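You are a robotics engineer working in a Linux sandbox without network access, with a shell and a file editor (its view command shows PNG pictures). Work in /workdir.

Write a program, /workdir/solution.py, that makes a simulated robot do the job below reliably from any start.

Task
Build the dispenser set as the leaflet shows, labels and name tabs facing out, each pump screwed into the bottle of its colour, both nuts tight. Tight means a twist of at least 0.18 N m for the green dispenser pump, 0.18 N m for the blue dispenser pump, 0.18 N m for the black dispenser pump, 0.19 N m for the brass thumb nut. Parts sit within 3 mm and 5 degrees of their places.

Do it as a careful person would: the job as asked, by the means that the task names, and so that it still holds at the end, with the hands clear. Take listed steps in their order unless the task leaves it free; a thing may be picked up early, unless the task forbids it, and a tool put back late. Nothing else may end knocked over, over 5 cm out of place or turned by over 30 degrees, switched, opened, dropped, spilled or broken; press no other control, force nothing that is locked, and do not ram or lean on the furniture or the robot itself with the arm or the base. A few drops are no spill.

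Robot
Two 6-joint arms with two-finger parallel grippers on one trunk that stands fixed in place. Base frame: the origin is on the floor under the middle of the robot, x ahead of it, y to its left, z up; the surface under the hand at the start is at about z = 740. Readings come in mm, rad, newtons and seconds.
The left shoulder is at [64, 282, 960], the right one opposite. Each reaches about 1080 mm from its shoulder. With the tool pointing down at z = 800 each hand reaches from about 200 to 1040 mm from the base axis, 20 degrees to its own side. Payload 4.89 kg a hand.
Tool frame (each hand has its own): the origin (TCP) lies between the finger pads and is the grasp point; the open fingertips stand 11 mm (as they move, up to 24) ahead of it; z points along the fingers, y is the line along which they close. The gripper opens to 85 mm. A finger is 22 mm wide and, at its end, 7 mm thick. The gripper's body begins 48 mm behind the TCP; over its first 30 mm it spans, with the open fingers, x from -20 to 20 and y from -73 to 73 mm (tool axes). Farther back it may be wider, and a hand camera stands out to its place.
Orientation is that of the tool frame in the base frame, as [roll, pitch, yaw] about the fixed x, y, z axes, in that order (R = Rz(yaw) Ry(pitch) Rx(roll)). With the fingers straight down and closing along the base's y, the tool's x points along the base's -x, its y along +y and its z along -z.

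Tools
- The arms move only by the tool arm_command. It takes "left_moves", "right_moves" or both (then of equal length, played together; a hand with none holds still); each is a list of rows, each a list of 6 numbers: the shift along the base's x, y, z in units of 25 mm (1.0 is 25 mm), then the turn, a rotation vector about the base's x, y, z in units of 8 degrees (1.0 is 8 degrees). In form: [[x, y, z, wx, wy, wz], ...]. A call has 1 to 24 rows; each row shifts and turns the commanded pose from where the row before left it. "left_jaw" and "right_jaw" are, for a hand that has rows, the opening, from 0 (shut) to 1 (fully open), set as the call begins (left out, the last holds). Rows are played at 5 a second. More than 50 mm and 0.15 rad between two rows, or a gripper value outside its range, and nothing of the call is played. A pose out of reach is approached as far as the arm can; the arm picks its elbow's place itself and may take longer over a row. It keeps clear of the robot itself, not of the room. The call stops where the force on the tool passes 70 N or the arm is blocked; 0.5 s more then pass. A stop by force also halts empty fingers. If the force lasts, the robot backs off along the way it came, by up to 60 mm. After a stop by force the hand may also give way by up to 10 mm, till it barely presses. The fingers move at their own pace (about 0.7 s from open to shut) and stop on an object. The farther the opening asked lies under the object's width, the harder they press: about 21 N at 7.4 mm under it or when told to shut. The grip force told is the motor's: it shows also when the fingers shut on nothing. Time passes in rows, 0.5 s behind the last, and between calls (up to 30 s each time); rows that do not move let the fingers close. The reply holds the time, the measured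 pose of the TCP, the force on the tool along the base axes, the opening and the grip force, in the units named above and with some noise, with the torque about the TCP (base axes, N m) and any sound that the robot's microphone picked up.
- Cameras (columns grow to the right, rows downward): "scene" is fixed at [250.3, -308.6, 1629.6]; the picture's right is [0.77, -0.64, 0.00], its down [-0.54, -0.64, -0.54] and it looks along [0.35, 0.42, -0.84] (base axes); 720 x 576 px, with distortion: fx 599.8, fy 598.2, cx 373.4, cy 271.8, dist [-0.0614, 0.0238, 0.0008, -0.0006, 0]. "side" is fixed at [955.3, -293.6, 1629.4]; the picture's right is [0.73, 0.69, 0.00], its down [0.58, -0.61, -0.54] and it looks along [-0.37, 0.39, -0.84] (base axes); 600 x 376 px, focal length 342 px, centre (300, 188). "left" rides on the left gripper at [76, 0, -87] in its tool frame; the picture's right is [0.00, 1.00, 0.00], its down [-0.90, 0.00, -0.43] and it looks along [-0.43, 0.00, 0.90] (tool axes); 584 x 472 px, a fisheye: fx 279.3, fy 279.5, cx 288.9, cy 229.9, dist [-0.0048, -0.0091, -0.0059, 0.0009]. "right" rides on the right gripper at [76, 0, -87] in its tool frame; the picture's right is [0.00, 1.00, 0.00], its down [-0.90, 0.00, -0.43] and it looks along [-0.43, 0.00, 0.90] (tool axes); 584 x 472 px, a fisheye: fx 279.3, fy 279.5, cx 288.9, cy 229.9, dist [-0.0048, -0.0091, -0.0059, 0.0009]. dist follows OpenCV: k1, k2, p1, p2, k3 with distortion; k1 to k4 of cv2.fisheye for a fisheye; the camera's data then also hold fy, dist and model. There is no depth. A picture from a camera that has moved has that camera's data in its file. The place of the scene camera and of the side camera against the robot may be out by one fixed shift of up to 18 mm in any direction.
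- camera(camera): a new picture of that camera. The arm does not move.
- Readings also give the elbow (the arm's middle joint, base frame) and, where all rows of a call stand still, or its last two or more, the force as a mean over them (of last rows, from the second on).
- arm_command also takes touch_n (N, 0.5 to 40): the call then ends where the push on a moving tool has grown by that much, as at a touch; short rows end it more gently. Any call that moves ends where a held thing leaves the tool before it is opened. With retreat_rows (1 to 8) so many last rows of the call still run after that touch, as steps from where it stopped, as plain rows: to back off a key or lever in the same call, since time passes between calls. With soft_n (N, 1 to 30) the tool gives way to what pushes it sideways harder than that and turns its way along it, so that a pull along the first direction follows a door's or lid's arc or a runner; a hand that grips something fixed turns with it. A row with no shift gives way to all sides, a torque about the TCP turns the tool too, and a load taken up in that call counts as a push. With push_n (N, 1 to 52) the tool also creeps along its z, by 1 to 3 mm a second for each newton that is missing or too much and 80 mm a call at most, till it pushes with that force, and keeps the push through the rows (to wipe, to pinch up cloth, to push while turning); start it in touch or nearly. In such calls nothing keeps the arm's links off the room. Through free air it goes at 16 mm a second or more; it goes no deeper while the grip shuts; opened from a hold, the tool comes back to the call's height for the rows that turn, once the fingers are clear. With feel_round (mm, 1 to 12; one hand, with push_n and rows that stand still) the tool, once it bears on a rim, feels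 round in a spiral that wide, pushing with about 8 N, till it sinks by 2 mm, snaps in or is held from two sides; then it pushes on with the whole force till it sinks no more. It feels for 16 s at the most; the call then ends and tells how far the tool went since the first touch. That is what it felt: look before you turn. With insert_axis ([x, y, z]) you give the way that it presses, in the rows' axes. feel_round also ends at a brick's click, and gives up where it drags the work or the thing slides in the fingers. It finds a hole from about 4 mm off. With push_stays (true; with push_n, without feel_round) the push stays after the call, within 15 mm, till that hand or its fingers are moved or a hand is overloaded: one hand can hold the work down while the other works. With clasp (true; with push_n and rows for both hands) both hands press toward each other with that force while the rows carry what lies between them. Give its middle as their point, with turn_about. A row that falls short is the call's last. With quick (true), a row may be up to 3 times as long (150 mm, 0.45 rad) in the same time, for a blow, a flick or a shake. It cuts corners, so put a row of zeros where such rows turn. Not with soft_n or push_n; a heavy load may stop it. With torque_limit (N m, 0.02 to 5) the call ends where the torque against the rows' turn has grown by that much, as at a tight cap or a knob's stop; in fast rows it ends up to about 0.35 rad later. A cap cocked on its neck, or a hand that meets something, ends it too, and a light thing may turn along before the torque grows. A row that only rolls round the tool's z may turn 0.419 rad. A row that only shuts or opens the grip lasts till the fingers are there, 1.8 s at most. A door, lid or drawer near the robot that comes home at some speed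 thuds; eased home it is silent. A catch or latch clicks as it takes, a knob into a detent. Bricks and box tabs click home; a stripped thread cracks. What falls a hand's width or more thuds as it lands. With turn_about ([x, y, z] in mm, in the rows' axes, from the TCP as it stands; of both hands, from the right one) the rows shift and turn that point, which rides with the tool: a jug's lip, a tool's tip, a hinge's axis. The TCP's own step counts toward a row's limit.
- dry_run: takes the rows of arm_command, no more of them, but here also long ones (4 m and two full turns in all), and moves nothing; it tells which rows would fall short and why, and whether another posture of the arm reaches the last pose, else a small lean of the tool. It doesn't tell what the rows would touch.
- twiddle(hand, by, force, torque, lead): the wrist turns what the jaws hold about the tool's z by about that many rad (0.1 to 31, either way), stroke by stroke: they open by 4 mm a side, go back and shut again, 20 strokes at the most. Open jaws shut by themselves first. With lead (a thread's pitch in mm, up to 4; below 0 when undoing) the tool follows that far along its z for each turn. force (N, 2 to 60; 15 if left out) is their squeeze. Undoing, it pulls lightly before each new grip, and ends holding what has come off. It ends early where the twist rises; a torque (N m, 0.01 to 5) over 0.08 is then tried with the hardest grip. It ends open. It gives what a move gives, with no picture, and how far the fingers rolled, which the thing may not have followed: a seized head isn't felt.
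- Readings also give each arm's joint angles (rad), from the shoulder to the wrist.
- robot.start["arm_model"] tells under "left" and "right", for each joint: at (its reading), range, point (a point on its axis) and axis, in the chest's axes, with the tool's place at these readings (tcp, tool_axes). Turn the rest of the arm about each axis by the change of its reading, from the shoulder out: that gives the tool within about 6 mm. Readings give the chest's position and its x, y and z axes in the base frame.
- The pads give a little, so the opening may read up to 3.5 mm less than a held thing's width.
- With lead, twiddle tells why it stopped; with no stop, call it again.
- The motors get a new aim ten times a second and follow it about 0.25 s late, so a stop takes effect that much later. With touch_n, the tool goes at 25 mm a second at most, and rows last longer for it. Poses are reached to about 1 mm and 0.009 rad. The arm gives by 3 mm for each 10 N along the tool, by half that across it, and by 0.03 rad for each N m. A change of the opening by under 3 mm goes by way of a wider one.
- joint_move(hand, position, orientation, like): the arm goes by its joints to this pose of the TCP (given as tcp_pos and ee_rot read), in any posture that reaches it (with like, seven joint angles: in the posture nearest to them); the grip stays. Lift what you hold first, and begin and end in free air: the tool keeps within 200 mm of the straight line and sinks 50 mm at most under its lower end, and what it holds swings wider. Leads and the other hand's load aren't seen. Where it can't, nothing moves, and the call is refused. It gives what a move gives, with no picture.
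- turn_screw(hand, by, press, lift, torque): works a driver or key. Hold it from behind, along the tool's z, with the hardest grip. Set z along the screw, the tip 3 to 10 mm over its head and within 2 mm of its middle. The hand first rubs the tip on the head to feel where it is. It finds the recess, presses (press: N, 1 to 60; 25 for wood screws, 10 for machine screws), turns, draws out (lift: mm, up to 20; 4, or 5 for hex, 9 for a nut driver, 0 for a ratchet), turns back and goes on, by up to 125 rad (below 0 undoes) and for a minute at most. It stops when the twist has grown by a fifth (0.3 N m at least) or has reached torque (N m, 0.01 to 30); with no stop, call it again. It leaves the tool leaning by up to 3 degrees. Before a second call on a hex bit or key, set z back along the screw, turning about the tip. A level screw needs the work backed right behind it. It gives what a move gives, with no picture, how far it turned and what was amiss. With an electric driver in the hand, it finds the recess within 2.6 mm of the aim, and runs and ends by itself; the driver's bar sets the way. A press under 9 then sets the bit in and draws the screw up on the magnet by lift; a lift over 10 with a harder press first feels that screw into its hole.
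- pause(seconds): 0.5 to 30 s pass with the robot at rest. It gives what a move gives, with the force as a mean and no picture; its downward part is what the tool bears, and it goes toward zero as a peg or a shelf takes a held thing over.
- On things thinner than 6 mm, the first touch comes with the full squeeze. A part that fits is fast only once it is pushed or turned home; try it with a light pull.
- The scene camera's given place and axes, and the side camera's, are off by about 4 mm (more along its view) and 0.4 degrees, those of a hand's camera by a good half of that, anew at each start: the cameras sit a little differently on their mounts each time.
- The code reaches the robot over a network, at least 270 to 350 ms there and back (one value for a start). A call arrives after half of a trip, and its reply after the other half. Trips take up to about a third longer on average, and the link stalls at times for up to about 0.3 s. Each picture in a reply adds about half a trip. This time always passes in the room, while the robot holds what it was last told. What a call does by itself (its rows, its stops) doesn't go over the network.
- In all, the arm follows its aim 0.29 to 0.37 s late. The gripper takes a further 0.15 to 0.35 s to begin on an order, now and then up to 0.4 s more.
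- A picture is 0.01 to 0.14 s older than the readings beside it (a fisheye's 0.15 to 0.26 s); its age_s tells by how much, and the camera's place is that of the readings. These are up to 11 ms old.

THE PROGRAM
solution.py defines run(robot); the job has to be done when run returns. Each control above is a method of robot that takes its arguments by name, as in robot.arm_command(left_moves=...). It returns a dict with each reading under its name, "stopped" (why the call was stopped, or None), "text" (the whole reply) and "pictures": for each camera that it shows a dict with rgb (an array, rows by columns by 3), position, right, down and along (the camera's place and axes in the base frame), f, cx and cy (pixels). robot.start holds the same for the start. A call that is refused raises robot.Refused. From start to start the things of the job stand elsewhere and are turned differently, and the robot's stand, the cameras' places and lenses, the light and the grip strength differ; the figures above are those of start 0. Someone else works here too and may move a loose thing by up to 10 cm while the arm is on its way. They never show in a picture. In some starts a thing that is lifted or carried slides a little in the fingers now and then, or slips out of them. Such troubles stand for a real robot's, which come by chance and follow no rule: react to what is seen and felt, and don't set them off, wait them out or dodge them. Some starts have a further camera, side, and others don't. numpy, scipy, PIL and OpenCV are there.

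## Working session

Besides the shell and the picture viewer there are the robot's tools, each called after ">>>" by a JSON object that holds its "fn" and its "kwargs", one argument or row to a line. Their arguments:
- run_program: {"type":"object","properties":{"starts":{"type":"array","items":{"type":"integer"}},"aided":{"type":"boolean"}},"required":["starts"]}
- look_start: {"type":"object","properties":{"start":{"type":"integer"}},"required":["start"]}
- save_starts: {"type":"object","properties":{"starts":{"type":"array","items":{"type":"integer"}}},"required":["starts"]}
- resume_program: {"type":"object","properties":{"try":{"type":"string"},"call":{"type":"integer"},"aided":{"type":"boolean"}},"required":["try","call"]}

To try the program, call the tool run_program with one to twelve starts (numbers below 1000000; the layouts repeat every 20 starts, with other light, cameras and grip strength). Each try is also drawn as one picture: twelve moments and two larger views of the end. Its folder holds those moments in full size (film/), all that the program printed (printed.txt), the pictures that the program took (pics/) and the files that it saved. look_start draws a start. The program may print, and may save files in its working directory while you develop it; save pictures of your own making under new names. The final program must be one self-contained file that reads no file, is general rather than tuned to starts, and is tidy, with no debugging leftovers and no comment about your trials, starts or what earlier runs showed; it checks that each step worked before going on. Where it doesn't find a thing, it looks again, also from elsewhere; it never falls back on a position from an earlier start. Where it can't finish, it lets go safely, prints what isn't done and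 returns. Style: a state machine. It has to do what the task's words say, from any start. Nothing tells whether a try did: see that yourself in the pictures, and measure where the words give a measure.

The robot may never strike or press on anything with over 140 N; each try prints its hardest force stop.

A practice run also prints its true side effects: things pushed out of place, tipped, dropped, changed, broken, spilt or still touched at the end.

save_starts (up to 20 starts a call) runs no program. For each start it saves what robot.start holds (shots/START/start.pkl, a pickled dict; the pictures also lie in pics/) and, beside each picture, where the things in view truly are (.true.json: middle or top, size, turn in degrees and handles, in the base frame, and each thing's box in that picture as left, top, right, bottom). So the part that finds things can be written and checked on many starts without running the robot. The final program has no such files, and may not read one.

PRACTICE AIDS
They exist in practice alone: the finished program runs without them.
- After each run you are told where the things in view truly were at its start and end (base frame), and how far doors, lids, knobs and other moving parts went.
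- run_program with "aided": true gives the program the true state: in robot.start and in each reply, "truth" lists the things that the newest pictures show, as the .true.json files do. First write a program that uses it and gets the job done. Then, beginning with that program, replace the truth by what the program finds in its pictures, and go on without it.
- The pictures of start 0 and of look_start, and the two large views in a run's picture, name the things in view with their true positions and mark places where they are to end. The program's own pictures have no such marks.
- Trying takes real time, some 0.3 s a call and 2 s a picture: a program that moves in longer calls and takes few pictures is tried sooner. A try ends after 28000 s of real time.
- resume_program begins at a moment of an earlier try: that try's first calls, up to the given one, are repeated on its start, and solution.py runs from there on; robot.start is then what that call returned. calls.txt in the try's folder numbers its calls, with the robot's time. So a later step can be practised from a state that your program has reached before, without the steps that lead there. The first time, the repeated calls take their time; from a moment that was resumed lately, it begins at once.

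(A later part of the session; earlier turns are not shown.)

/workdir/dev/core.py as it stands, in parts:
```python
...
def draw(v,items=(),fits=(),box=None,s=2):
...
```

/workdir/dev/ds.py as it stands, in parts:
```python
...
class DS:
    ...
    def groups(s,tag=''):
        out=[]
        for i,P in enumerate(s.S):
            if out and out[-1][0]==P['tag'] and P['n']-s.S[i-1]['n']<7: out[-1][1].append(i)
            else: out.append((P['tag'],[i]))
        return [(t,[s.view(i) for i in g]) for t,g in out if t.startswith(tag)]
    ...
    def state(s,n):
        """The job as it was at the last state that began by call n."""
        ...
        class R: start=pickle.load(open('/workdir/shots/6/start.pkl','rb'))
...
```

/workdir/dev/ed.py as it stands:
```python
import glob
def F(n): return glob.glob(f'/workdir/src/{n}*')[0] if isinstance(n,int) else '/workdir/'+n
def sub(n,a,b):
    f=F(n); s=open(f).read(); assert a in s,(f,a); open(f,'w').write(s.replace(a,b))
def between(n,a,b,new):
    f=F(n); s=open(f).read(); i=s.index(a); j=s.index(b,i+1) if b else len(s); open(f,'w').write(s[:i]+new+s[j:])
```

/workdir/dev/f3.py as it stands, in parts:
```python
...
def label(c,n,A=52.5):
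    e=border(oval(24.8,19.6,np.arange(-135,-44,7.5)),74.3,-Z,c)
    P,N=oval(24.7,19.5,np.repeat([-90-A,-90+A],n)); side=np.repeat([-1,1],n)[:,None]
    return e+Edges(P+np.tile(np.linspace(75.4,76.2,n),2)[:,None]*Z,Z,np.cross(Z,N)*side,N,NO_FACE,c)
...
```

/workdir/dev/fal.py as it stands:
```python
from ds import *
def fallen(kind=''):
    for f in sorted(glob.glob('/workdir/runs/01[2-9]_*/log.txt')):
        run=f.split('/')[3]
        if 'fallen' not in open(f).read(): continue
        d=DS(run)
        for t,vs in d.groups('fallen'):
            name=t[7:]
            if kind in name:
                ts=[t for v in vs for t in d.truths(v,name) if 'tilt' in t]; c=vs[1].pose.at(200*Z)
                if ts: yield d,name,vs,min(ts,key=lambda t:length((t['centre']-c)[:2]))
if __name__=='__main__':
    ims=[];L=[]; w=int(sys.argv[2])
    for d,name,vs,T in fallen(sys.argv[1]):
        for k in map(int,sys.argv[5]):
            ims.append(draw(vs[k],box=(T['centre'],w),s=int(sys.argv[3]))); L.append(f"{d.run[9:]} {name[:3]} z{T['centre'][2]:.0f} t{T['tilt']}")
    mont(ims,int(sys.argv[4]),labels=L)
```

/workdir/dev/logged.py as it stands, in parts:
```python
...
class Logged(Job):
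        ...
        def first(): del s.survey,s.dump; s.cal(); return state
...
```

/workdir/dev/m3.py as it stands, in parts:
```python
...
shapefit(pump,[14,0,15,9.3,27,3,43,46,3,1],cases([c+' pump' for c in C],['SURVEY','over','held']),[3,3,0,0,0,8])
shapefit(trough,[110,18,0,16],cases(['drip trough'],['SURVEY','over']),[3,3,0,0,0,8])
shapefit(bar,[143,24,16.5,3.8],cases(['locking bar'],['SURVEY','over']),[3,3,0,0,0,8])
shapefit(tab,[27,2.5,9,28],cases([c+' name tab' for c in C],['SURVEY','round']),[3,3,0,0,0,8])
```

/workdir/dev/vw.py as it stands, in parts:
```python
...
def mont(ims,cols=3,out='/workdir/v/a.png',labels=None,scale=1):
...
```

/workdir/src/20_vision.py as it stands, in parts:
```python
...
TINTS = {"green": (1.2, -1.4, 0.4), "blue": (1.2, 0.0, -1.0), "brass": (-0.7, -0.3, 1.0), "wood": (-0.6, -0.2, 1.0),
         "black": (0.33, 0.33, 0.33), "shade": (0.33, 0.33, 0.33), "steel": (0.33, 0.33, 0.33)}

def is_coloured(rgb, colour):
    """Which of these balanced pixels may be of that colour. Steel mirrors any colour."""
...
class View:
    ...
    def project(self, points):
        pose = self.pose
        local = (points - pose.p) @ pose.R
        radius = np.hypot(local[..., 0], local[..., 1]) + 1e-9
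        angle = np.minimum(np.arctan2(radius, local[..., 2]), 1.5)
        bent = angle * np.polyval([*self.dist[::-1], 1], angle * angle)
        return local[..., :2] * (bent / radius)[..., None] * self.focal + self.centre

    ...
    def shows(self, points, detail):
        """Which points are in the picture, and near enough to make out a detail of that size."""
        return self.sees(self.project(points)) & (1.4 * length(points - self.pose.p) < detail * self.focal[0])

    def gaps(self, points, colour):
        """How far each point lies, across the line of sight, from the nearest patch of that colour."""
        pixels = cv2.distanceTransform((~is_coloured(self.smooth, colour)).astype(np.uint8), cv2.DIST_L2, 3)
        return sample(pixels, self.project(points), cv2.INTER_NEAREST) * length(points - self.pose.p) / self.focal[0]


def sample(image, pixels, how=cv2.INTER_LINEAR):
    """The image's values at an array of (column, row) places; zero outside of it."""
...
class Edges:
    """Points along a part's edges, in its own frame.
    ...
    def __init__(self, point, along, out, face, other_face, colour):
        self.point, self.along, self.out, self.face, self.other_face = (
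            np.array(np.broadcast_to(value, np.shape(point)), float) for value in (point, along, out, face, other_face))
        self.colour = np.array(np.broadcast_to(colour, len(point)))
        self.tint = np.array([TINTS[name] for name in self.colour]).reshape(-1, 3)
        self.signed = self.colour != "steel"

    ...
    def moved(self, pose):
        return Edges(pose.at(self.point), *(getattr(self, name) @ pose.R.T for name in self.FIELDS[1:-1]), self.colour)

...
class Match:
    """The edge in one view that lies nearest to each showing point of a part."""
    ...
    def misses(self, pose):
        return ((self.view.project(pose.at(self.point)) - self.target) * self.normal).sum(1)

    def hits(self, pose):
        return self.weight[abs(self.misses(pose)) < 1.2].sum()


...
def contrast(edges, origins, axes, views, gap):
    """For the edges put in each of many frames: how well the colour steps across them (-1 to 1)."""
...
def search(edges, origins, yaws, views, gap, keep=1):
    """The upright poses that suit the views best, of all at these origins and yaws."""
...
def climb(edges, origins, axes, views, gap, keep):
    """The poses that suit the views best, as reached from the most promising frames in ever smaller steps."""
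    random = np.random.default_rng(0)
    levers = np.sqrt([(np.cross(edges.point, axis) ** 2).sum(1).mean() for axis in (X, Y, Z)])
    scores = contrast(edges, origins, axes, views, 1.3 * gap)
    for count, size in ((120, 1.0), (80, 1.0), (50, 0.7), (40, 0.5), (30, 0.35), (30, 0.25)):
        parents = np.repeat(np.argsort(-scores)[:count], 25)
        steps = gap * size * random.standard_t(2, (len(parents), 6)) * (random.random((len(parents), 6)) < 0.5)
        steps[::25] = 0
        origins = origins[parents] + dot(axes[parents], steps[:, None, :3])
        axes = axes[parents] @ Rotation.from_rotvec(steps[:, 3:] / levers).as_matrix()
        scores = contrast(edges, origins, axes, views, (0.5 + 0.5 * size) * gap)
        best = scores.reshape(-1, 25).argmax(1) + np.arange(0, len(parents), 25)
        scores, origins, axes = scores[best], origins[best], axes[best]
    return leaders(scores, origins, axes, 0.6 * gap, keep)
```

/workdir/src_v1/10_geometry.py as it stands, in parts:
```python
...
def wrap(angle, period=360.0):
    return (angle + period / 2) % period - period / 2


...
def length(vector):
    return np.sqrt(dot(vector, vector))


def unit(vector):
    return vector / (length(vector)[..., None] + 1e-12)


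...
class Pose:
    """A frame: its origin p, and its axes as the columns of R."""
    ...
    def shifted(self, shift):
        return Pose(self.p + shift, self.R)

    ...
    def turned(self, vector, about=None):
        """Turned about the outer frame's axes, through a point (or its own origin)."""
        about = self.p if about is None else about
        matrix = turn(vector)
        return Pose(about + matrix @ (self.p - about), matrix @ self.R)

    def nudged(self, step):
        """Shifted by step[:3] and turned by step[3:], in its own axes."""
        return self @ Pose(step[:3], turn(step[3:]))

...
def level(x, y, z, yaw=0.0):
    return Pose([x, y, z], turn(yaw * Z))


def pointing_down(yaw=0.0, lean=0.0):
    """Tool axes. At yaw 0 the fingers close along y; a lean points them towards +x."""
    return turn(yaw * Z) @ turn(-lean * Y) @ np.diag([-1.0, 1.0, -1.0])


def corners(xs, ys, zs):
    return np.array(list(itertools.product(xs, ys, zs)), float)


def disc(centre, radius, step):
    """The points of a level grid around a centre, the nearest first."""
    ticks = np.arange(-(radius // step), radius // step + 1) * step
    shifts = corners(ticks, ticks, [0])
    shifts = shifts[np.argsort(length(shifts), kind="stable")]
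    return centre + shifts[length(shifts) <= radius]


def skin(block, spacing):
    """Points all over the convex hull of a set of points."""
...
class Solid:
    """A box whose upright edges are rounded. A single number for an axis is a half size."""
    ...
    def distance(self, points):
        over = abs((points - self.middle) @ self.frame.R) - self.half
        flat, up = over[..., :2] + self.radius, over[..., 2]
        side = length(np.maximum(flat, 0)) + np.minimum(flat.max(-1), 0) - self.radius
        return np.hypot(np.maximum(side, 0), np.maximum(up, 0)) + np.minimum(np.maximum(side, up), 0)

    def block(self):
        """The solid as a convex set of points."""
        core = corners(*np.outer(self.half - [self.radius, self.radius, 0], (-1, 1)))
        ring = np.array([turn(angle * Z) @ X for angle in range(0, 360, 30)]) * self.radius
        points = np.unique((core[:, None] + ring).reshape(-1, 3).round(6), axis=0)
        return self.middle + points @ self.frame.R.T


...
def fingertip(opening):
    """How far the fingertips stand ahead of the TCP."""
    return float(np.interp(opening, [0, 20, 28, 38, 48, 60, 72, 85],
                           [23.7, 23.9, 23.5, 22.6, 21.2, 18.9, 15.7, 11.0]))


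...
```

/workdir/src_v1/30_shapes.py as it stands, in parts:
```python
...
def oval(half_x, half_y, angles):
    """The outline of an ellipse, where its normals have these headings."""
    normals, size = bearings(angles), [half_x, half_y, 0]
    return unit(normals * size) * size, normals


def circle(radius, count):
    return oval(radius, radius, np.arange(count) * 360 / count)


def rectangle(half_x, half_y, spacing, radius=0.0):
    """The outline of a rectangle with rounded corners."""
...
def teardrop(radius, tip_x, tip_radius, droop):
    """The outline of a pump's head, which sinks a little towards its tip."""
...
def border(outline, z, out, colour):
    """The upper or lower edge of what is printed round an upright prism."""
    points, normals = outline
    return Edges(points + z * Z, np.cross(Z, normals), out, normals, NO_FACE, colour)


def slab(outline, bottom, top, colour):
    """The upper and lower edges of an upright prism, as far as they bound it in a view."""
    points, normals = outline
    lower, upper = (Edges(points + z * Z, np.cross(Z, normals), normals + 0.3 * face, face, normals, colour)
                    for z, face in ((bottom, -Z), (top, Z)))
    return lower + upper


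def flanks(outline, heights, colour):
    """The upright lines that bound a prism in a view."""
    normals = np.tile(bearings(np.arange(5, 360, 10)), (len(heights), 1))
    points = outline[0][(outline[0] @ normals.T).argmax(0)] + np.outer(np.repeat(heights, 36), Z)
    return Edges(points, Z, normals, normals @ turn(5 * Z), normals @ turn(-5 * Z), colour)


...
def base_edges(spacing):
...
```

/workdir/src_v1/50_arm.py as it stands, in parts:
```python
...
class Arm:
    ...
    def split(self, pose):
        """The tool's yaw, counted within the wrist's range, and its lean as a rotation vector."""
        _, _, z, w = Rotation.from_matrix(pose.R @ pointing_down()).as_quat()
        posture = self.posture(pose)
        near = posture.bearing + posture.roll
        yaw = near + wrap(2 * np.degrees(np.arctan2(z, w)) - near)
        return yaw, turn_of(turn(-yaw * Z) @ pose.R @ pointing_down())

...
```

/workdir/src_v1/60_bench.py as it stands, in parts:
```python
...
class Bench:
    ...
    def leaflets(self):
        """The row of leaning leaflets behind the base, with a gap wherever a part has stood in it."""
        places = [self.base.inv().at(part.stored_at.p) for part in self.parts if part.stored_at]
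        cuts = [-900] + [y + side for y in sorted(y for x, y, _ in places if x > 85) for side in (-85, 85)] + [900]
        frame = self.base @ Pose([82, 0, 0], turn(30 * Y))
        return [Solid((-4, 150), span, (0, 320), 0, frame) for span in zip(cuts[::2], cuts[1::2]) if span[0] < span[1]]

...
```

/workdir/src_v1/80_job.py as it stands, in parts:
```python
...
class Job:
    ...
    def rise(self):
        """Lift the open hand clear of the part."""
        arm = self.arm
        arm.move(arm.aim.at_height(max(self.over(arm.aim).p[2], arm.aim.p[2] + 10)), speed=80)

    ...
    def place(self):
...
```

```bash
cd /workdir/src; cat > 40_parts.py <<'E'
# --------------------------------------------------------------------------
# The parts. A part's frame has its origin under its middle, x along its length and its label on -y.
# --------------------------------------------------------------------------

# pose: the tool in the part's frame; opening: of the fingers on their way there.
Grasp = namedtuple("Grasp", "pose width opening cost")


def pinch(point, depth, yaw, lean, width, opening, cost=0.0):
    """A grasp at a point of the part, with the fingertips going past it by a depth."""
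    pose = Pose(point, pointing_down(yaw, lean)).nudged([0, 0, depth - fingertip(width), 0, 0, 0])
    return Grasp(pose, width, opening, cost)


def either_way(grasps):
    """These grasps, with the camera on either side."""
    return [grasp._replace(pose=grasp.pose @ level(0, 0, 0, roll)) for grasp in grasps for roll in (0, 180)]


def facing(pose, view):
    """The direction from a part to a camera, in the part's frame."""
    return unit(pose.inv().at(view.pose.p))


class Part:
    """What is known of one part. The subclasses describe each kind:

    solids   its shape
    stand    the shape of what it is stored in
    heights  how high over the table it stands: where it is stored, and elsewhere
    yaws     the turns at which it is searched for
    grain    the step in which it is searched for
    core     a point of it, with its colour showing within a halo of that from any side
    socket   how much of its foot is hidden once it is put in
    grasps   the ways to hold it for putting it in
    rescues  further ways to hold it, for when it has fallen
    spins    the turns about its z that leave it the same
    flips    the axes about which a half turn leaves its edges the same
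    entry    how far over where it is set on it is clear of the set
    sunk     how far over where it is set on it has found its way in
    guides   the points of it that have to find their way in
    pitch    the pitch of its thread, which runs over an angle of thread
    turning  the grasp for screwing it, which may be taken at several yaws
    """

    stand = ()
    heights = (0,)
    grain = 4.0
    socket = 0.0
    spins = (0,)
    flips = (X, Y, Z)
    guides = ((0, 0, 0),)
    pitch, thread = 0.0, 0.0

    def __init__(self, name, colour, goal):
        self.name, self.colour, self.goal = name, colour, goal
        self.pose = None
        self.measured = False
        self.last_seen = None
        self.stored_at = None
        self.seated = False
        self.turned = 0.0
        self.tight = False
        self.finished = False
        self.lift = max(self.entry + 5, 22)
        self.skin = np.vstack([skin(solid.block(), 8) for solid in self.solids])
        self.edges, self.sunken_edges = self.edges_above(0.5), self.edges_above(self.socket)

    @property
    def set_on(self):
        """Where it is let go of: its goal, or the start of its thread."""
        return self.goal.turned(self.thread * Z).shifted(self.pitch * self.thread / 360 * Z)

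    def top(self, pose):
        return pose.at(self.skin)[:, 2].max()

    def bottom(self, pose):
        return pose.at(self.skin)[:, 2].min()

    def is_near(self, pose, place):
        """Whether the part is about at a place, whichever way round."""
        return bool(place) and length(pose.at(self.middle) - place.at(self.middle)) < 6

    @property
    def middle(self):
        heights = self.edges.point[:, 2]
        return (heights.min() + heights.max()) / 2 * Z

    def edges_at(self, pose):
        return self.sunken_edges if self.is_near(pose, self.goal) else self.edges

    def likely(self, cores, views):
        """Those of the places for its core at which most views show the part's colour."""
        shown = np.array([view.shows(cores, 0.6 * self.grain) for view in views])
        votes = (shown & np.array([view.gaps(cores, self.colour) <= self.halo for view in views])).sum(0)
        return cores[(votes >= 2) & (votes > 0.4 * shown.sum(0))]

    def evidence(self, pose, views):
        """How much speaks for a pose against its flips."""
        return -pose.tilt

    def right_way_round(self, pose, views, expected):
        """The pose or that flip of it which the views speak for; failing that, the one nearest to what is expected."""
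        ways = [pose] + [pose.turned(180 * pose.R @ axis, pose.at(self.middle)) for axis in self.flips]
        return max(ways, key=lambda way: self.evidence(way, views) + 0.03 * np.trace(way.R.T @ expected.R))


class Bottle(Part):
    BAND = (24.8, 19.6)
    solids = (Solid(24.5, 19, (0, 106), 18), Solid(13, 13, (106, 128), 13))
    yaws = (0, 60, 120)
    core, halo = 84 * Z, 22
    grasps = [pinch([0, 0, 82 + abs(lean) / 6], 8, yaw, lean, 38, opening, abs(lean - 2) + (58 - opening))
              for yaw in (0, 180) for lean in range(-48, 49, 12) for opening in (58, 48)]
    rescues = either_way(pinch(68 * Z, 8, 90, lean, 49, opening, 68 - opening)
                         for lean in range(-135, 136, 15) for opening in (68, 58))
    entry, sunk = 31.0, 8.0

    def edges_above(self, z):
        band = oval(*self.BAND, np.arange(0, 360, 7.5))
        return (border(band, 88.3, Z, self.colour) + border(band, 79.8, -Z, self.colour)
                + flanks(band, (81, 84, 87), self.colour))

    def stripe(self):
        """The lower edge of the stripe that heads the label."""
        return border(oval(*self.BAND, np.arange(-135, -44, 7.5)), 74.3, -Z, self.colour)

    def labelled_edges(self):
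        """The band and the label's stripe, whose ends tell the bottle's yaw."""
        sides = np.repeat([-1, 1], 8)
        points, normals = oval(*self.BAND, 52.5 * sides - 90)
        heights = np.outer(np.tile(np.linspace(75.4, 76.2, 8), 2), Z)
        ends = Edges(points + heights, Z, np.cross(Z, normals) * sides[:, None], normals, NO_FACE, self.colour)
        return self.edges + self.stripe() + ends

    def evidence(self, pose, views):
        """The label's stripe tells the front, and the glass walls tell which end is the foot."""
        def share(edges, reach):
            matches = [Match(edges, pose, view, reach) for view in views]
            return sum(match.hits(pose, 0.6 * reach) - 0.2 * match.expected for match in matches)

        walls = flanks(oval(*self.BAND, np.arange(0, 360, 5)), range(6, 50, 4), "glass")
        return share(self.stripe(), 2) + share(walls, 6) if pose.tilt < 135 else -np.inf

    def right_way_round(self, pose, views, expected):
        pose = super().right_way_round(pose, views, expected)
        return Fit(self.labelled_edges(), pose, views, [2, 2, 0, 0, 0, 8], frame=pose).pose


class Bar(Part):
    solids = (Solid(143, 24, (0, 4)),)
    stand = (Solid((-107, -95), 32, (-14, 0)), Solid((95, 107), 32, (-14, 0)), Solid(100, 5, (-14, -10)))
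    heights, yaws, grain = (14, 0), range(0, 180, 6), 7.0
    core = 2 * Z
    grasps = [pinch(2 * Z, depth, 0, lean, 48, 64, abs(lean) + 9 - depth)
              for lean in (-15, 0, 15) for depth in (9, 5, 1.5)]
    rescues = [pinch([x, 0, 2], depth, 0, 0, 48, 55, abs(x) - depth) for x in (-20, 0, 20) for depth in (5, 1.5)]
    spins = (0, 180)
    entry, sunk = 23.0, 6.0
    guides = ((POST_Y, 0, 0), (-POST_Y, 0, 0))

    def edges_above(self, z):
        edges = slab(rectangle(142.8, 23.7, 7), 0, 4, self.colour)
        points, normals = circle(16.8, 23)
        for x in (-POCKET_PITCH, 0, POCKET_PITCH):
            edges += slab((points + x * X, -normals), 0, 4, self.colour)
        return edges

    def likely(self, cores, views):
        """Steel has no colour of its own, so the bar is told by its middle hole."""
        hole = rim(circle(16.8, 12), 2 * Z, self.colour)
        return cores[np.argsort(-contrast(hole, cores, np.eye(3), views, 4))[:150]]


class Nut(Part):
    solids = (Solid(13.5, 13.5, (0, 14), 13.5),)
    yaws = (0,)
    core, halo = 10 * Z, 5
    grasps = [pinch(7 * Z, depth - abs(lean) / 14, 0, lean, 27, opening, abs(lean) + (43 - opening))
              for lean in range(-28, 29, 7) for opening, depth in ((43, 4), (34, 1.5))]
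    rescues = either_way(pinch([x, 0, z], depth, 0, lean, 27, opening, 43 - opening) for opening in (43, 34)
                         for x, z, depth, lean in ((0, 10, 3, 45), (0, 9, 5, 70), (0, 9, 6, 90), (0, 9, 5, 110),
                                                   (3.5, 2.5, 3, 135), (0, 8, 1, 160), (0, 8, 4, 180)))
    spins = range(0, 360, 10)
    entry, sunk = 10.0, 3.0
    pitch, thread = 1.0, 2160.0
    turning, turning_yaws = pinch(7 * Z, 3.5, 0, 0, 27, 37), range(0, 360, 30)

    def edges_above(self, z):
        return slab(circle(12.8, 36), 3.9, 13.8, self.colour) + flanks(circle(12.8, 72), (6, 9, 12), self.colour)

    def evidence(self, pose, views):
        """Its top is plain. The boss under it shows from below by its shading, and from the side by its colour."""
        face = np.vstack([circle(radius, 24)[0] for radius in np.arange(5.5, 10)])
        plane = face + Z
        signs = []
        for view in views:
            up = facing(pose, view)[2]
            if abs(up) > 0.7:
                grey = sample(view.smooth, view.project(pose.at(face + 14 * (up > 0) * Z))).mean(1) + 1e-3
                shading = (grey - plane @ np.linalg.pinv(plane) @ grey).std() / grey.mean()
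                signs.append(np.sign(up) * (1 - shading / 0.07))
            elif abs(up) < 0.35:
                boss = sample(view.smooth, view.project(pose.at(circle(5, 12)[0] + Z)))
                signs.append(is_coloured(boss, self.colour).mean())
        return np.median(signs) if signs else 0


class Pump(Part):
    """Its frame lies under the collar, with x along the nozzle."""

    solids = (Solid(14, 14, (0, 17), 14), Solid(8, 8, (17, 33), 8), Solid(10, 10, (33, 48), 10),
              Solid((0, 32), 5, (38, 48), 4), Solid(2.5, 2.5, (-108, 0), 2.5))
    stand = (Solid(29, 36, (-115, 0)), Solid(45, 36, (-115, -111)))
    heights, yaws = (115,), range(0, 360, 20)
    core, halo = 8 * Z, 9
    grasps = [pinch(9 * Z, depth, yaw, lean, 28, 41, abs(lean)) for yaw in (0, 180)
              for lean, depth in ((0, 3.5), (-12, 3.5), (12, 3.5), (-22, 3), (22, 3), (-32, 1.5), (32, 1.5))]
    rescues = either_way([pinch(9 * Z, depth, yaw, lean, 28, 41) for yaw in range(0, 360, 20)
                          for lean, depth in ((0, 3.5), (45, 2.5), (65, 5), (90, 6), (115, 5), (135, 3))]
                         + [pinch(z * Z, 5, yaw, lean, 4.5, 22, -z) for yaw in range(0, 360, 20)
                            for z in (-45, -85) for lean in (90, 125)])
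    flips = ()
    entry, sunk = 127.0, 5.0
    pitch, thread = 3.0, 536.0
    turning, turning_yaws = pinch(9 * Z, 3.5, 0, 0, 28, 39), (0, 180)

    def edges_above(self, z):
        return (slab(circle(13.6, 36), 1.6, 15.2, self.colour) + flanks(circle(13.6, 72), (4, 8, 12), self.colour)
                + slab(teardrop(8.9, 26.5, 3.1, 2), 43.5, 46.7, self.colour))


class Trough(Part):
    solids = (Solid(110, 18, (0, 2.5)), Solid((-110, -107), 18, (0, 16)), Solid((107, 110), 18, (0, 16)),
              Solid(110, (-18, -15), (0, 16)), Solid(110, (15, 18), (0, 16)))
    yaws, grain = range(0, 180, 6), 7.0
    core, halo, socket = 8 * Z, 16, 6.0
    grasps = [pinch([108.6, 0, 12], 3.4, yaw, 18, 3, 20) for yaw in (90, 270)]
    rescues = [pinch([x, 0, 9], 4, 0, 0, 35.5, 50, abs(x)) for x in (-50, 0, 50)]
    spins = (0, 180)
    entry, sunk = 13.0, 2.5
    guides = ((110, 0, 0), (-110, 0, 0))

    def edges_above(self, z):
        return slab(rectangle(109.7, 17.7, 4), z, 14.9, self.colour)


class Tab(Part):
    solids = (Solid(27, 2.5, (0, 28)),)
    stand = (Solid(36, 20, (-5, 9)),)
    heights, yaws = (5,), range(-180, 0, 12)
    core, halo, socket = 19 * Z, 5, 8.5
    grasps = [pinch(20 * Z, depth, 90, lean, 54, 68, abs(lean - 15))
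              for lean, depth in ((15, 6), (22, 5), (30, 4), (0, 8))]
    rescues = either_way(pinch([0, side * y, z], depth, 90, side * lean, 54, 68) for side in (-1, 1)
                         for y, z, depth, lean in ((0, 20, 6, 15), (-6.9, 13, 1.2, 45), (0, 14, 1.5, 90),
                                                   (-6.9, 15, 1.2, 135), (0, 8, 6, 165)))
    entry, sunk = 14.0, 5.0

    def edges_above(self, z):
        return (slab(rectangle(26.6, 2.55, 3), z, 27.3, self.colour)
                + flanks((corners((-26.6, 26.6), (-2.5, 2.5), [0]), None), (13, 16, 19, 22, 25), self.colour))

    def edges_at(self, pose):
        return self.sunken_edges if pose.tilt < 20 else self.edges

    def evidence(self, pose, views):
        """The name is lettered across the upper half of its front."""
        rows = pose.at(corners(np.arange(-20, 20, 0.5), [-2.5], (17.5, 19, 20.5)))
        total = 0.0
        for view in views:
            if facing(pose, view)[1] < -0.35:
                grey = sample(view.smooth, view.project(rows)).mean(1).reshape(-1, 3)
                total += min((grey - cv2.blur(grey, (1, 15))).std() / (grey.mean() + 0.05) / 0.035, 3) - 1
        return total


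def leaflet_parts(base):
    """All parts with their goals, in the order of the leaflet."""
    def goal(x, y, z):
        return base @ level(x, y, z, -90)

    row = (("black", -POCKET_PITCH), ("blue", 0), ("green", POCKET_PITCH))
    return ([Bottle(f"{colour} bottle", colour, goal(0, y, 6)) for colour, y in row]
            + [Bar("locking bar", "steel", goal(0, 0, 114))]
            + [Nut(f"{side} nut", "brass", goal(0, y, 118)) for side, y in (("left", POST_Y), ("right", -POST_Y))]
            + [Pump(f"{colour} pump", colour, goal(0, y, 120)) for colour, y in row]
            + [Trough("drip trough", "black", goal(TROUGH_X, 0, 26))]
            + [Tab(f"{colour} name tab", colour, goal(SLOT_X, y, 22)) for colour, y in row])


E
cat > 70_finding.py <<'E'
# --------------------------------------------------------------------------
# Finding the parts in pictures
# --------------------------------------------------------------------------

def sight_base(views, near, radius):
    """The best fit of the base within a radius of a point. Its row of pockets also fits one pocket off."""
    guesses = search(base_edges(16), disc(near, radius, 6), range(-8, 9, 4), views, 3.6)
    fits = [Fit(base_edges(8), guess @ Pose(pockets * POCKET_PITCH * Y), views, [10, 10, 0, 0, 0, 5])
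            for guess in guesses for pockets in range(-2, 3)]
    return max(fits, key=lambda fit: fit.quality * fit.expected, default=None)


def fit_level(part, guess, views, reaches=(6, 4, 2.5, 2), rise=0):
    """A part fitted without tilting it: it may have slid and turned, and be off in height by about the rise."""
    return Fit(part.edges_at(guess), guess, views, [4, 4, rise, 0, 0, 10], reaches)


def fit_free(part, guess, views, play=1.0):
    """A part fitted in all directions; play scales how far it may be from the guess."""
    spread = play * np.array([3, 3, 3, 3, 3, 0 if isinstance(part, Nut) else 8])
    return Fit(part.edges_at(guess), guess, views, spread, (8, 5, 3, 2, 2), frame=guess)


def unclaimed(bench, part, cores):
    """Those of the places for a part's core where no other part is."""
    for other in bench.parts:
        for solid in other.solids if other.pose and other is not part else ():
            cores = cores[solid.moved(other.pose).distance(cores) > (11 if other.colour == part.colour else 0)]
    return cores


def standing(bench, part, views, ground):
    """Fits of a part that stands upright, as it does where it is stored, over any of these points of the table."""
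    fits = []
    for height in part.heights:
        cores = unclaimed(bench, part, part.likely(ground + height * Z + part.core, views))
        edges = part.edges_at(Pose())[::int(part.grain) // 2 + 1]
        for guess in search(edges, cores - part.core, part.yaws, views, 0.6 * part.grain, 4):
            near = [view for view in views if view.shows(guess.at(part.core), 0.7 * part.grain)]
            turns = np.array([0, -0.5, 0.5]) * (part.yaws[1] - part.yaws[0]) if len(part.yaws) > 1 else [0]
            if len(near) > 1:
                tries = [fit_level(part, guess.turned(angle * Z), near) for angle in turns]
                fits.append(max(tries, key=lambda fit: fit.quality))
    return fits


def tumbled(bench, part, views, ground):
    """Fits of a part that lies any way up and on anything, over any of these points of the table."""
    random, origin = np.random.default_rng(0), Pose(-part.core)
    cores = (ground[:, None] + np.outer(np.arange(3, 180, part.grain), Z)).reshape(-1, 3)
    cores = unclaimed(bench, part, part.likely(cores, views))
    for solid in bench.fixtures + bench.leaflets():
        cores = cores[solid.distance(cores) > 0]
    if not len(cores):
        return []
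    resting = np.c_[np.tile([0, 90], 2500), random.uniform(0, 360, 5000)]
    axes = np.vstack([Rotation.from_euler("xz", resting, degrees=True).as_matrix(),
                      Rotation.from_quat(random.normal(size=(7000, 4))).as_matrix()])
    edges = part.edges[::int(part.grain) // 2 + 1].moved(origin)
    fits = [fit_free(part, guess @ origin, views, 2)
            for guess in climb(edges, random.choice(cores, len(axes)), axes, views, 0.7 * part.grain, 6)]
    return [squared(bench, part, fit, views) for fit in fits if len(unclaimed(bench, part, fit.pose.at([part.core])))]


def squared(bench, part, fit, views):
    """The fit with the part standing straight or lying flat, on the table if it is near; unless that is worse."""
    pose = fit.pose
    pose = pose.turned(wrap(pose.tilt, 90) * unit(np.cross(pose.R[:, 2], Z)), pose.at(part.core))
    pose = fit_level(part, pose, views, rise=3).pose
    pose = part.right_way_round(pose, views, part.pose or Pose())
    gap = part.bottom(pose) - bench.table
    level_fit = fit_level(part, pose.shifted(-gap * Z) if abs(gap + 0.5) < 2 else pose, views)
    return level_fit if level_fit.quality > fit.quality - 0.1 else fit


def convincing(fits):
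    """Those of the fits that are worth a closer look, the best first."""
    return sorted((fit for fit in fits if fit.best_quality > 0.45), key=lambda fit: -fit.best_quality)


def measure(bench, part, views):
    """The pose of a part from close views of where it is thought to be, or None if they don't show it."""
    ground = disc(np.r_[part.pose.at(part.core)[:2], bench.table], 50, part.grain)
    odd = tumbled(bench, part, views, ground) + [squared(bench, part, fit_free(part, part.pose, views), views)]
    usual = standing(bench, part, views, ground)
    fit = max(usual + odd, key=lambda fit: (fit.quality + fit.best_quality) / 2 + 0.1 * (fit in usual))
    if fit.best_quality < 0.6 or fit.doubt[:2].max() > 1.5:
        return None
    return part.right_way_round(fit.pose, views, part.pose)


def hold_in(view, part, hold):
    """How a part sits in the fingers: as it was taken, unless the view shows that it slid. None if it isn't seen."""
    pose = view.tool @ hold
    fit = Fit(part.edges, pose, [view], [3, 1, 3, 1, 4, 1], (12, 8, 5, 3, 2, 2), frame=view.tool @ Pose(15 * Z))
    if fit.quality < 0.5:
        return None
    before, now = (way.at(fit.matches[0].point) for way in (pose, fit.pose))
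    slides = length(view.project(now) - view.project(before)) * length(before - view.pose.p) / view.focal[0]
    return view.tool.inv() @ fit.pose if np.percentile(slides, 35) > 2.2 else hold


E
cd ../dev; export OMP_NUM_THREADS=1 OPENBLAS_NUM_THREADS=1; cat > e1.py <<'E'
from ed import *
sub(20,'''"steel": (0.33, 0.33, 0.33)}''','''"steel": (0.33, 0.33, 0.33),
         "glass": (0.33, 0.33, 0.33)}''')
sub(20,'''self.colour != "steel"''','''~np.isin(self.colour, ("steel", "glass"))''')
sub(20,'''    def hits(self, pose):
        return self.weight[abs(self.misses(pose)) < 1.2].sum()''','''    def hits(self, pose, within=1.2):
        return self.weight[abs(self.misses(pose)) < within].sum()''')
sub(20,"((120, 1.0), (80, 1.0), (50, 0.7), (40, 0.5), (30, 0.35), (30, 0.25))","((200, 1.0), (150, 1.0), (100, 1.0), (70, 0.7), (50, 0.5), (40, 0.35), (30, 0.25))")
E
python3 e1.py; cat > f1.py <<'E'
from fal import *
def fresh(d,n):
    j=d.state(n); b=Bench(j.bench.base,j.arms)
    for p,q in zip(b.parts,j.bench.parts):
        for k in 'pose measured last_seen stored_at seated turned tight finished'.split(): setattr(p,k,getattr(q,k))
    return b
if __name__=='__main__':
  ims=[];L=[]; kind=sys.argv[1]; w=int(sys.argv[2]); far=len(sys.argv)>5
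  for d,name,vs,T in fallen(kind):
    b=fresh(d,vs[0].P['n']); p=next(q for q in b.parts if q.name==name); c=np.array(T['centre']); p.pose=None
    if far:
        g=[x for t,x in d.groups('search '+name)]
        if not g: continue
        vs=g[0]
    t0=time.time(); gr=disc(np.r_[(p.last_seen if far else c)[:2],b.table],160 if far else 70,p.grain); fs=convincing(tumbled(b,p,vs,gr)+standing(b,p,vs,gr))
    pose=fs[0].pose if fs else None
    if pose and not far: p.pose=pose; pose=measure(b,p,vs)
    mid=(p.skin.min(0)+p.skin.max(0))/2*Z if not isinstance(p,Pump) else -44*Z
    print(d.run[9:],name[:9],T['centre'],T.get('yaw'),T['tilt'],'|',pose and ((pose.at(mid)-c).round(),round(pose.yaw),round(pose.tilt)),[round(x.best_quality,2) for x in fs[:1]],f'{time.time()-t0:.0f}s')
    ims.append(draw(vs[1],[(p.edges,pose)] if pose else [],box=(pose.at(p.core) if pose else T['centre'],w),s=int(sys.argv[3]))); L.append(f"{d.run[9:]} {name[:3]} t{T['tilt']}")
  mont(ims,int(sys.argv[4]),labels=L)
E
python3 f1.py "" 45 2 10 | ./cl > /tmp/o1 & python3 f1.py "" 45 2 10 far | ./cl > /tmp/o2; wait; cat /tmp/o1; echo; cat /tmp/o2 | sed -E 's/\[[^|]*\]//'
```

```text
301 green bot [664,76,791] -98 90 | [-1,0,1.],-98,90 [0.99] 4s
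301 locking b [537,-2,756] -84 0 | [-0,0,-2.],96,0 [0.92] 8s
301 left nut [514,-229,747] -84 0 | [-1,0,-0.],-1,0 [0.87] 2s
301 right nut [419,-331,752] -88 90 | [-1,-0,1.],-89,90 [0.94] 2s
301 black pum [727,-237,754] -20 90 | [-2,-1,-0.],-20,90 [0.92] 5s
301 blue pump [613,-154,758] 77 93 | [-2,0,2.],77,94 [0.9] 4s
301 green pum [720,-256,754] 50 90 | [-2,1,1.],50,90 [0.92] 4s
301 drip trou [646,27,804] -91 13 | [-0,-0,-1.],-91,18 [0.95] 7s
301 black nam [509,215,768] 79 180 | [-1,-0,-2.],79,180 [0.79] 4s
301 blue name [540,208,759] -104 0 | [-1,0,-0.],-103,0 [0.8] 4s
301 green nam [502,216,759] -104 13 | [-1,-0,-1.],-104,20 [0.93] 4s
303 black bot [666,435,804] 12 0 | [ 0,0,-1.],13,0 [0.76] 4s
303 locking b [645,88,756] -90 0 | [-0,1,-3.],90,0 [0.88] 8s
303 left nut [541,-72,747] 78 0 | [ 0,0,-1.],-177,0 [0.93] 2s
303 right nut [575,-129,747] -29 0 | [ 1,1,-1.],3,0 [0.94] 3s
303 black pum [746,-161,754] -13 90 | [ 1,1,-1.],-13,90 [0.75] 5s
303 blue pump [653,-165,811] -87 0 | [ 0,0,-1.],-87,0 [0.91] 5s
303 green pum [748,-87,828] -170 122 | [ 1,1,-1.],-171,123 [0.88] 4s
303 blue name [679,189,754] -92 0 | [ 0,0,-1.],88,180 [0.95] 3s
303 green nam [593,289,768] -85 0 | [ 0,0,-1.],-86,1 [0.98] 2s
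305 black bot [599,276,804] -108 0 | [-0,-0,-1.],-108,0 [0.79] 3s
305 left nut [685,-22,753] 109 0 | None [] 1s
305 right nut [461,-112,747] 59 0 | [-0,-0,-1.],3,0 [0.96] 2s
305 black pum [546,-271,871] -94 54 | [-1,-0,-0.],-92,54 [0.79] 4s
305 blue pump [628,9,780] 177 90 | [ 0,-0,-1.],177,90 [0.87] 3s
305 green pum [700,-122,751] 115 86 | [-2,1,4.],67,90 [0.86] 3s
305 drip trou [631,52,800] 94 13 | [-0,-1,0.],94,13 [0.91] 5s
307 green bot [675,215,804] -24 0 | [-0,-0,-0.],-25,0 [0.79] 2s
307 left nut [765,-346,752] -135 0 | None [0.55] 2s
307 right nut [643,-500,747] -107 180 | [-0,-0,-0.],-170,180 [0.98] 2s
307 black pum [864,-51,754] 170 90 | [-0,0,2.],170,90 [0.69] 4s
307 green pum [793,-316,754] -92 90 | [-1,0,0.],-92,90 [0.94] 3s
307 blue name [628,63,742] -103 90 | [ 1,0,-1.],-103,90 [1] 3s
307 green nam [582,223,754] 89 180 | [ 0,0,-0.],88,180 [0.98] 3s
309 black bot [553,247,804] 89 0 | [-0,0,-1.],90,0 [0.79] 4s
309 left nut [590,23,778] -89 90 | [ 0,-0,-0.],-89,90 [0.95] 2s
309 right nut [614,-75,779] -130 180 | [-1,-0,0.],72,180 [0.94] 2s
309 black pum [778,-226,754] 18 90 | None [] 2s
309 blue pump [592,-12,825] 12 27 | [ 0,1,-2.],12,27 [0.83] 4s
311 green bot [478,244,804] -105 0 | [-1,0,-1.],-106,0 [0.79] 3s
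311 left nut [475,-122,750] 67 37 | [-0,0,-0.],-99,41 [1] 3s
311 right nut [367,-185,747] -171 0 | [-0,0,-1.],0,0 [0.92] 3s
311 black pum [619,-178,754] 65 90 | [-2,1,0.],66,90 [0.89] 6s
311 green pum [622,-213,754] 66 90 | [-1,0,0.],66,90 [0.93] 3s
311 black nam [403,130,751] -92 93 | [-1,1,-0.],-91,90 [1] 3s
311 blue name [437,185,768] -81 0 | [-0,0,-1.],-81,0 [0.96] 3s
311 green nam [510,107,754] -86 0 | [-0,0,4.],-86,0 [0.77] 2s
313 blue bott [619,379,804] 62 0 | [ 0,0,-0.],60,0 [0.79] 2s
313 left nut [636,-153,747] -98 0 | [ 0,-0,-0.],0,0 [0.95] 2s
313 right nut [628,-122,747] 100 180 | [ 8,-31,-0.],1,0 [0.96] 2s
313 blue pump [652,31,780] 9 90 | [ 0,-1,1.],9,90 [0.84] 3s
313 green pum [635,-116,756] 93 92 | [ 0,-2,-2.],96,90 [0.85] 3s
313 drip trou [611,64,790] -97 90 | [-1,1,1.],83,90 [0.97] 5s
313 black nam [491,256,768] -81 0 | [-1,-0,2.],-81,0 [0.66] 3s
313 blue name [587,165,754] -85 0 | [ 0,-0,-0.],-85,0 [0.96] 2s
313 green nam [556,191,742] -79 90 | [-0,0,2.],101,95 [0.99] 3s
209 green bot [584,337,759] 7 90 | [ 1,0,-1.],7,90 [0.98] 3s
300 left nut [547,163,747] -143 0 | [0,0,0.],0,0 [0.93] 2s

301 green bot  -98 90 | [-1,-0,0.],-98,90 [0.94] 2s
301 locking b  -84 0 | [-0,0,-2.],-84,0 [1] 5s
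301 left nut  -84 0 | [-2,1,3.],-118,29 [1] 1s
301 right nut  -88 90 | [ 94,102,-5.],81,0 [1] 1s
301 black pum  -20 90 | [-3,-0,1.],-21,90 [0.91] 3s
301 blue pump  77 93 | [-2,0,1.],77,94 [0.94] 2s
301 green pum  50 90 | [-2,1,1.],50,90 [0.92] 2s
301 black nam  79 180 | [ 155,-125,21.],-85,39 [0.84] 2s
301 blue name  -104 0 | [ 0,-0,-0.],-104,4 [0.96] 2s
301 green nam  -104 13 | [-1,-0,-2.],76,20 [0.99] 1s
303 black bot  12 0 | [ 1,0,-1.],12,0 [0.74] 2s
303 locking b  -90 0 | [-0,0,-3.],90,0 [0.99] 4s
303 left nut  78 0 | [-2,1,5.],147,125 [1] 1s
303 right nut  -29 0 | [-33,59,-1.],-2,0 [1] 1s
303 black pum  -13 90 | [-1,1,-1.],-14,90 [0.69] 3s
303 blue pump  -87 0 | [ 0,-0,-0.],-87,0 [0.87] 2s
303 green pum  -170 122 | [ 1,0,-2.],-171,122 [0.84] 2s
303 blue name  -92 0 | [ 0,-0,-1.],88,0 [0.93] 1s
303 green nam  -85 0 | [ 0,0,-2.],-86,0 [0.7] 1s
305 black bot  -108 0 | [-0,-1,-1.],77,0 [0.82] 2s
305 left nut  109 0 | [ 2,-4,-7.],0,0 [0.5] 1s
305 right nut  59 0 | [-0,-0,-1.],-81,0 [1] 1s
305 black pum  -94 54 | [-1,-1,1.],-88,56 [0.78] 3s
305 blue pump  177 90 | [ 0,-0,-1.],177,90 [0.86] 3s
307 green bot  -24 0 | [-1,-0,-0.],154,0 [0.79] 2s
307 left nut  -135 0 | [-1,-0,1.],-90,0 [1] 2s
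307 right nut  -107 180 | [-1,-0,-3.],-16,0 [1] 1s
307 black pum  170 90 | [ -6,-48,47.],-91,180 [0.47] 3s
307 green pum  -92 90 | [-1,-1,0.],-92,90 [0.92] 2s
307 blue name  -103 90 | [ 0,-0,1.],77,90 [1] 2s
307 green nam  89 180 | [ 0,3,-0.],88,0 [0.76] 1s
309 black bot  89 0 | [ 0,0,-1.],89,0 [0.8] 2s
309 left nut  -89 90 | [ 0,-1,-1.],-89,90 [0.94] 1s
309 right nut  -130 180 | [-0,0,-2.],-17,17 [0.97] 1s
309 black pum  18 90 | None [] 2s
309 blue pump  12 27 | [-0,1,-1.],12,27 [0.9] 2s
311 green bot  -105 0 | [-1,1,-1.],-107,0 [0.82] 2s
311 left nut  67 37 | [-0,0,0.],111,43 [1] 1s
311 right nut  -171 0 | [-0,-0,2.],-115,32 [1] 2s
311 black pum  65 90 | [-2,1,1.],66,90 [0.92] 4s
311 green pum  66 90 | [-1,0,-0.],66,90 [0.94] 1s
311 black nam  -92 93 | [-1,1,-0.],-91,90 [0.98] 2s
311 blue name  -81 0 | [-0,-0,0.],-81,0 [0.98] 1s
311 green nam  -86 0 | [-0,-0,-1.],-86,0 [0.98] 2s
313 blue bott  62 0 | [-0,0,-0.],61,0 [0.8] 2s
313 left nut  -98 0 | [ 1,-0,4.],62,48 [0.98] 2s
313 right nut  100 180 | [ 0,-0,1.],-49,180 [1] 2s
313 blue pump  9 90 | [-0,-1,2.],8,90 [0.86] 2s
313 green pum  93 92 | [ 0,-1,-2.],95,90 [0.85] 2s
313 black nam  -81 0 | [ 123,-113,25.],85,12 [0.89] 2s
313 blue name  -85 0 | [ 0,0,-0.],95,177 [1] 2s
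313 green nam  -79 90 | [-0,-0,1.],-79,90 [0.96] 2s
```

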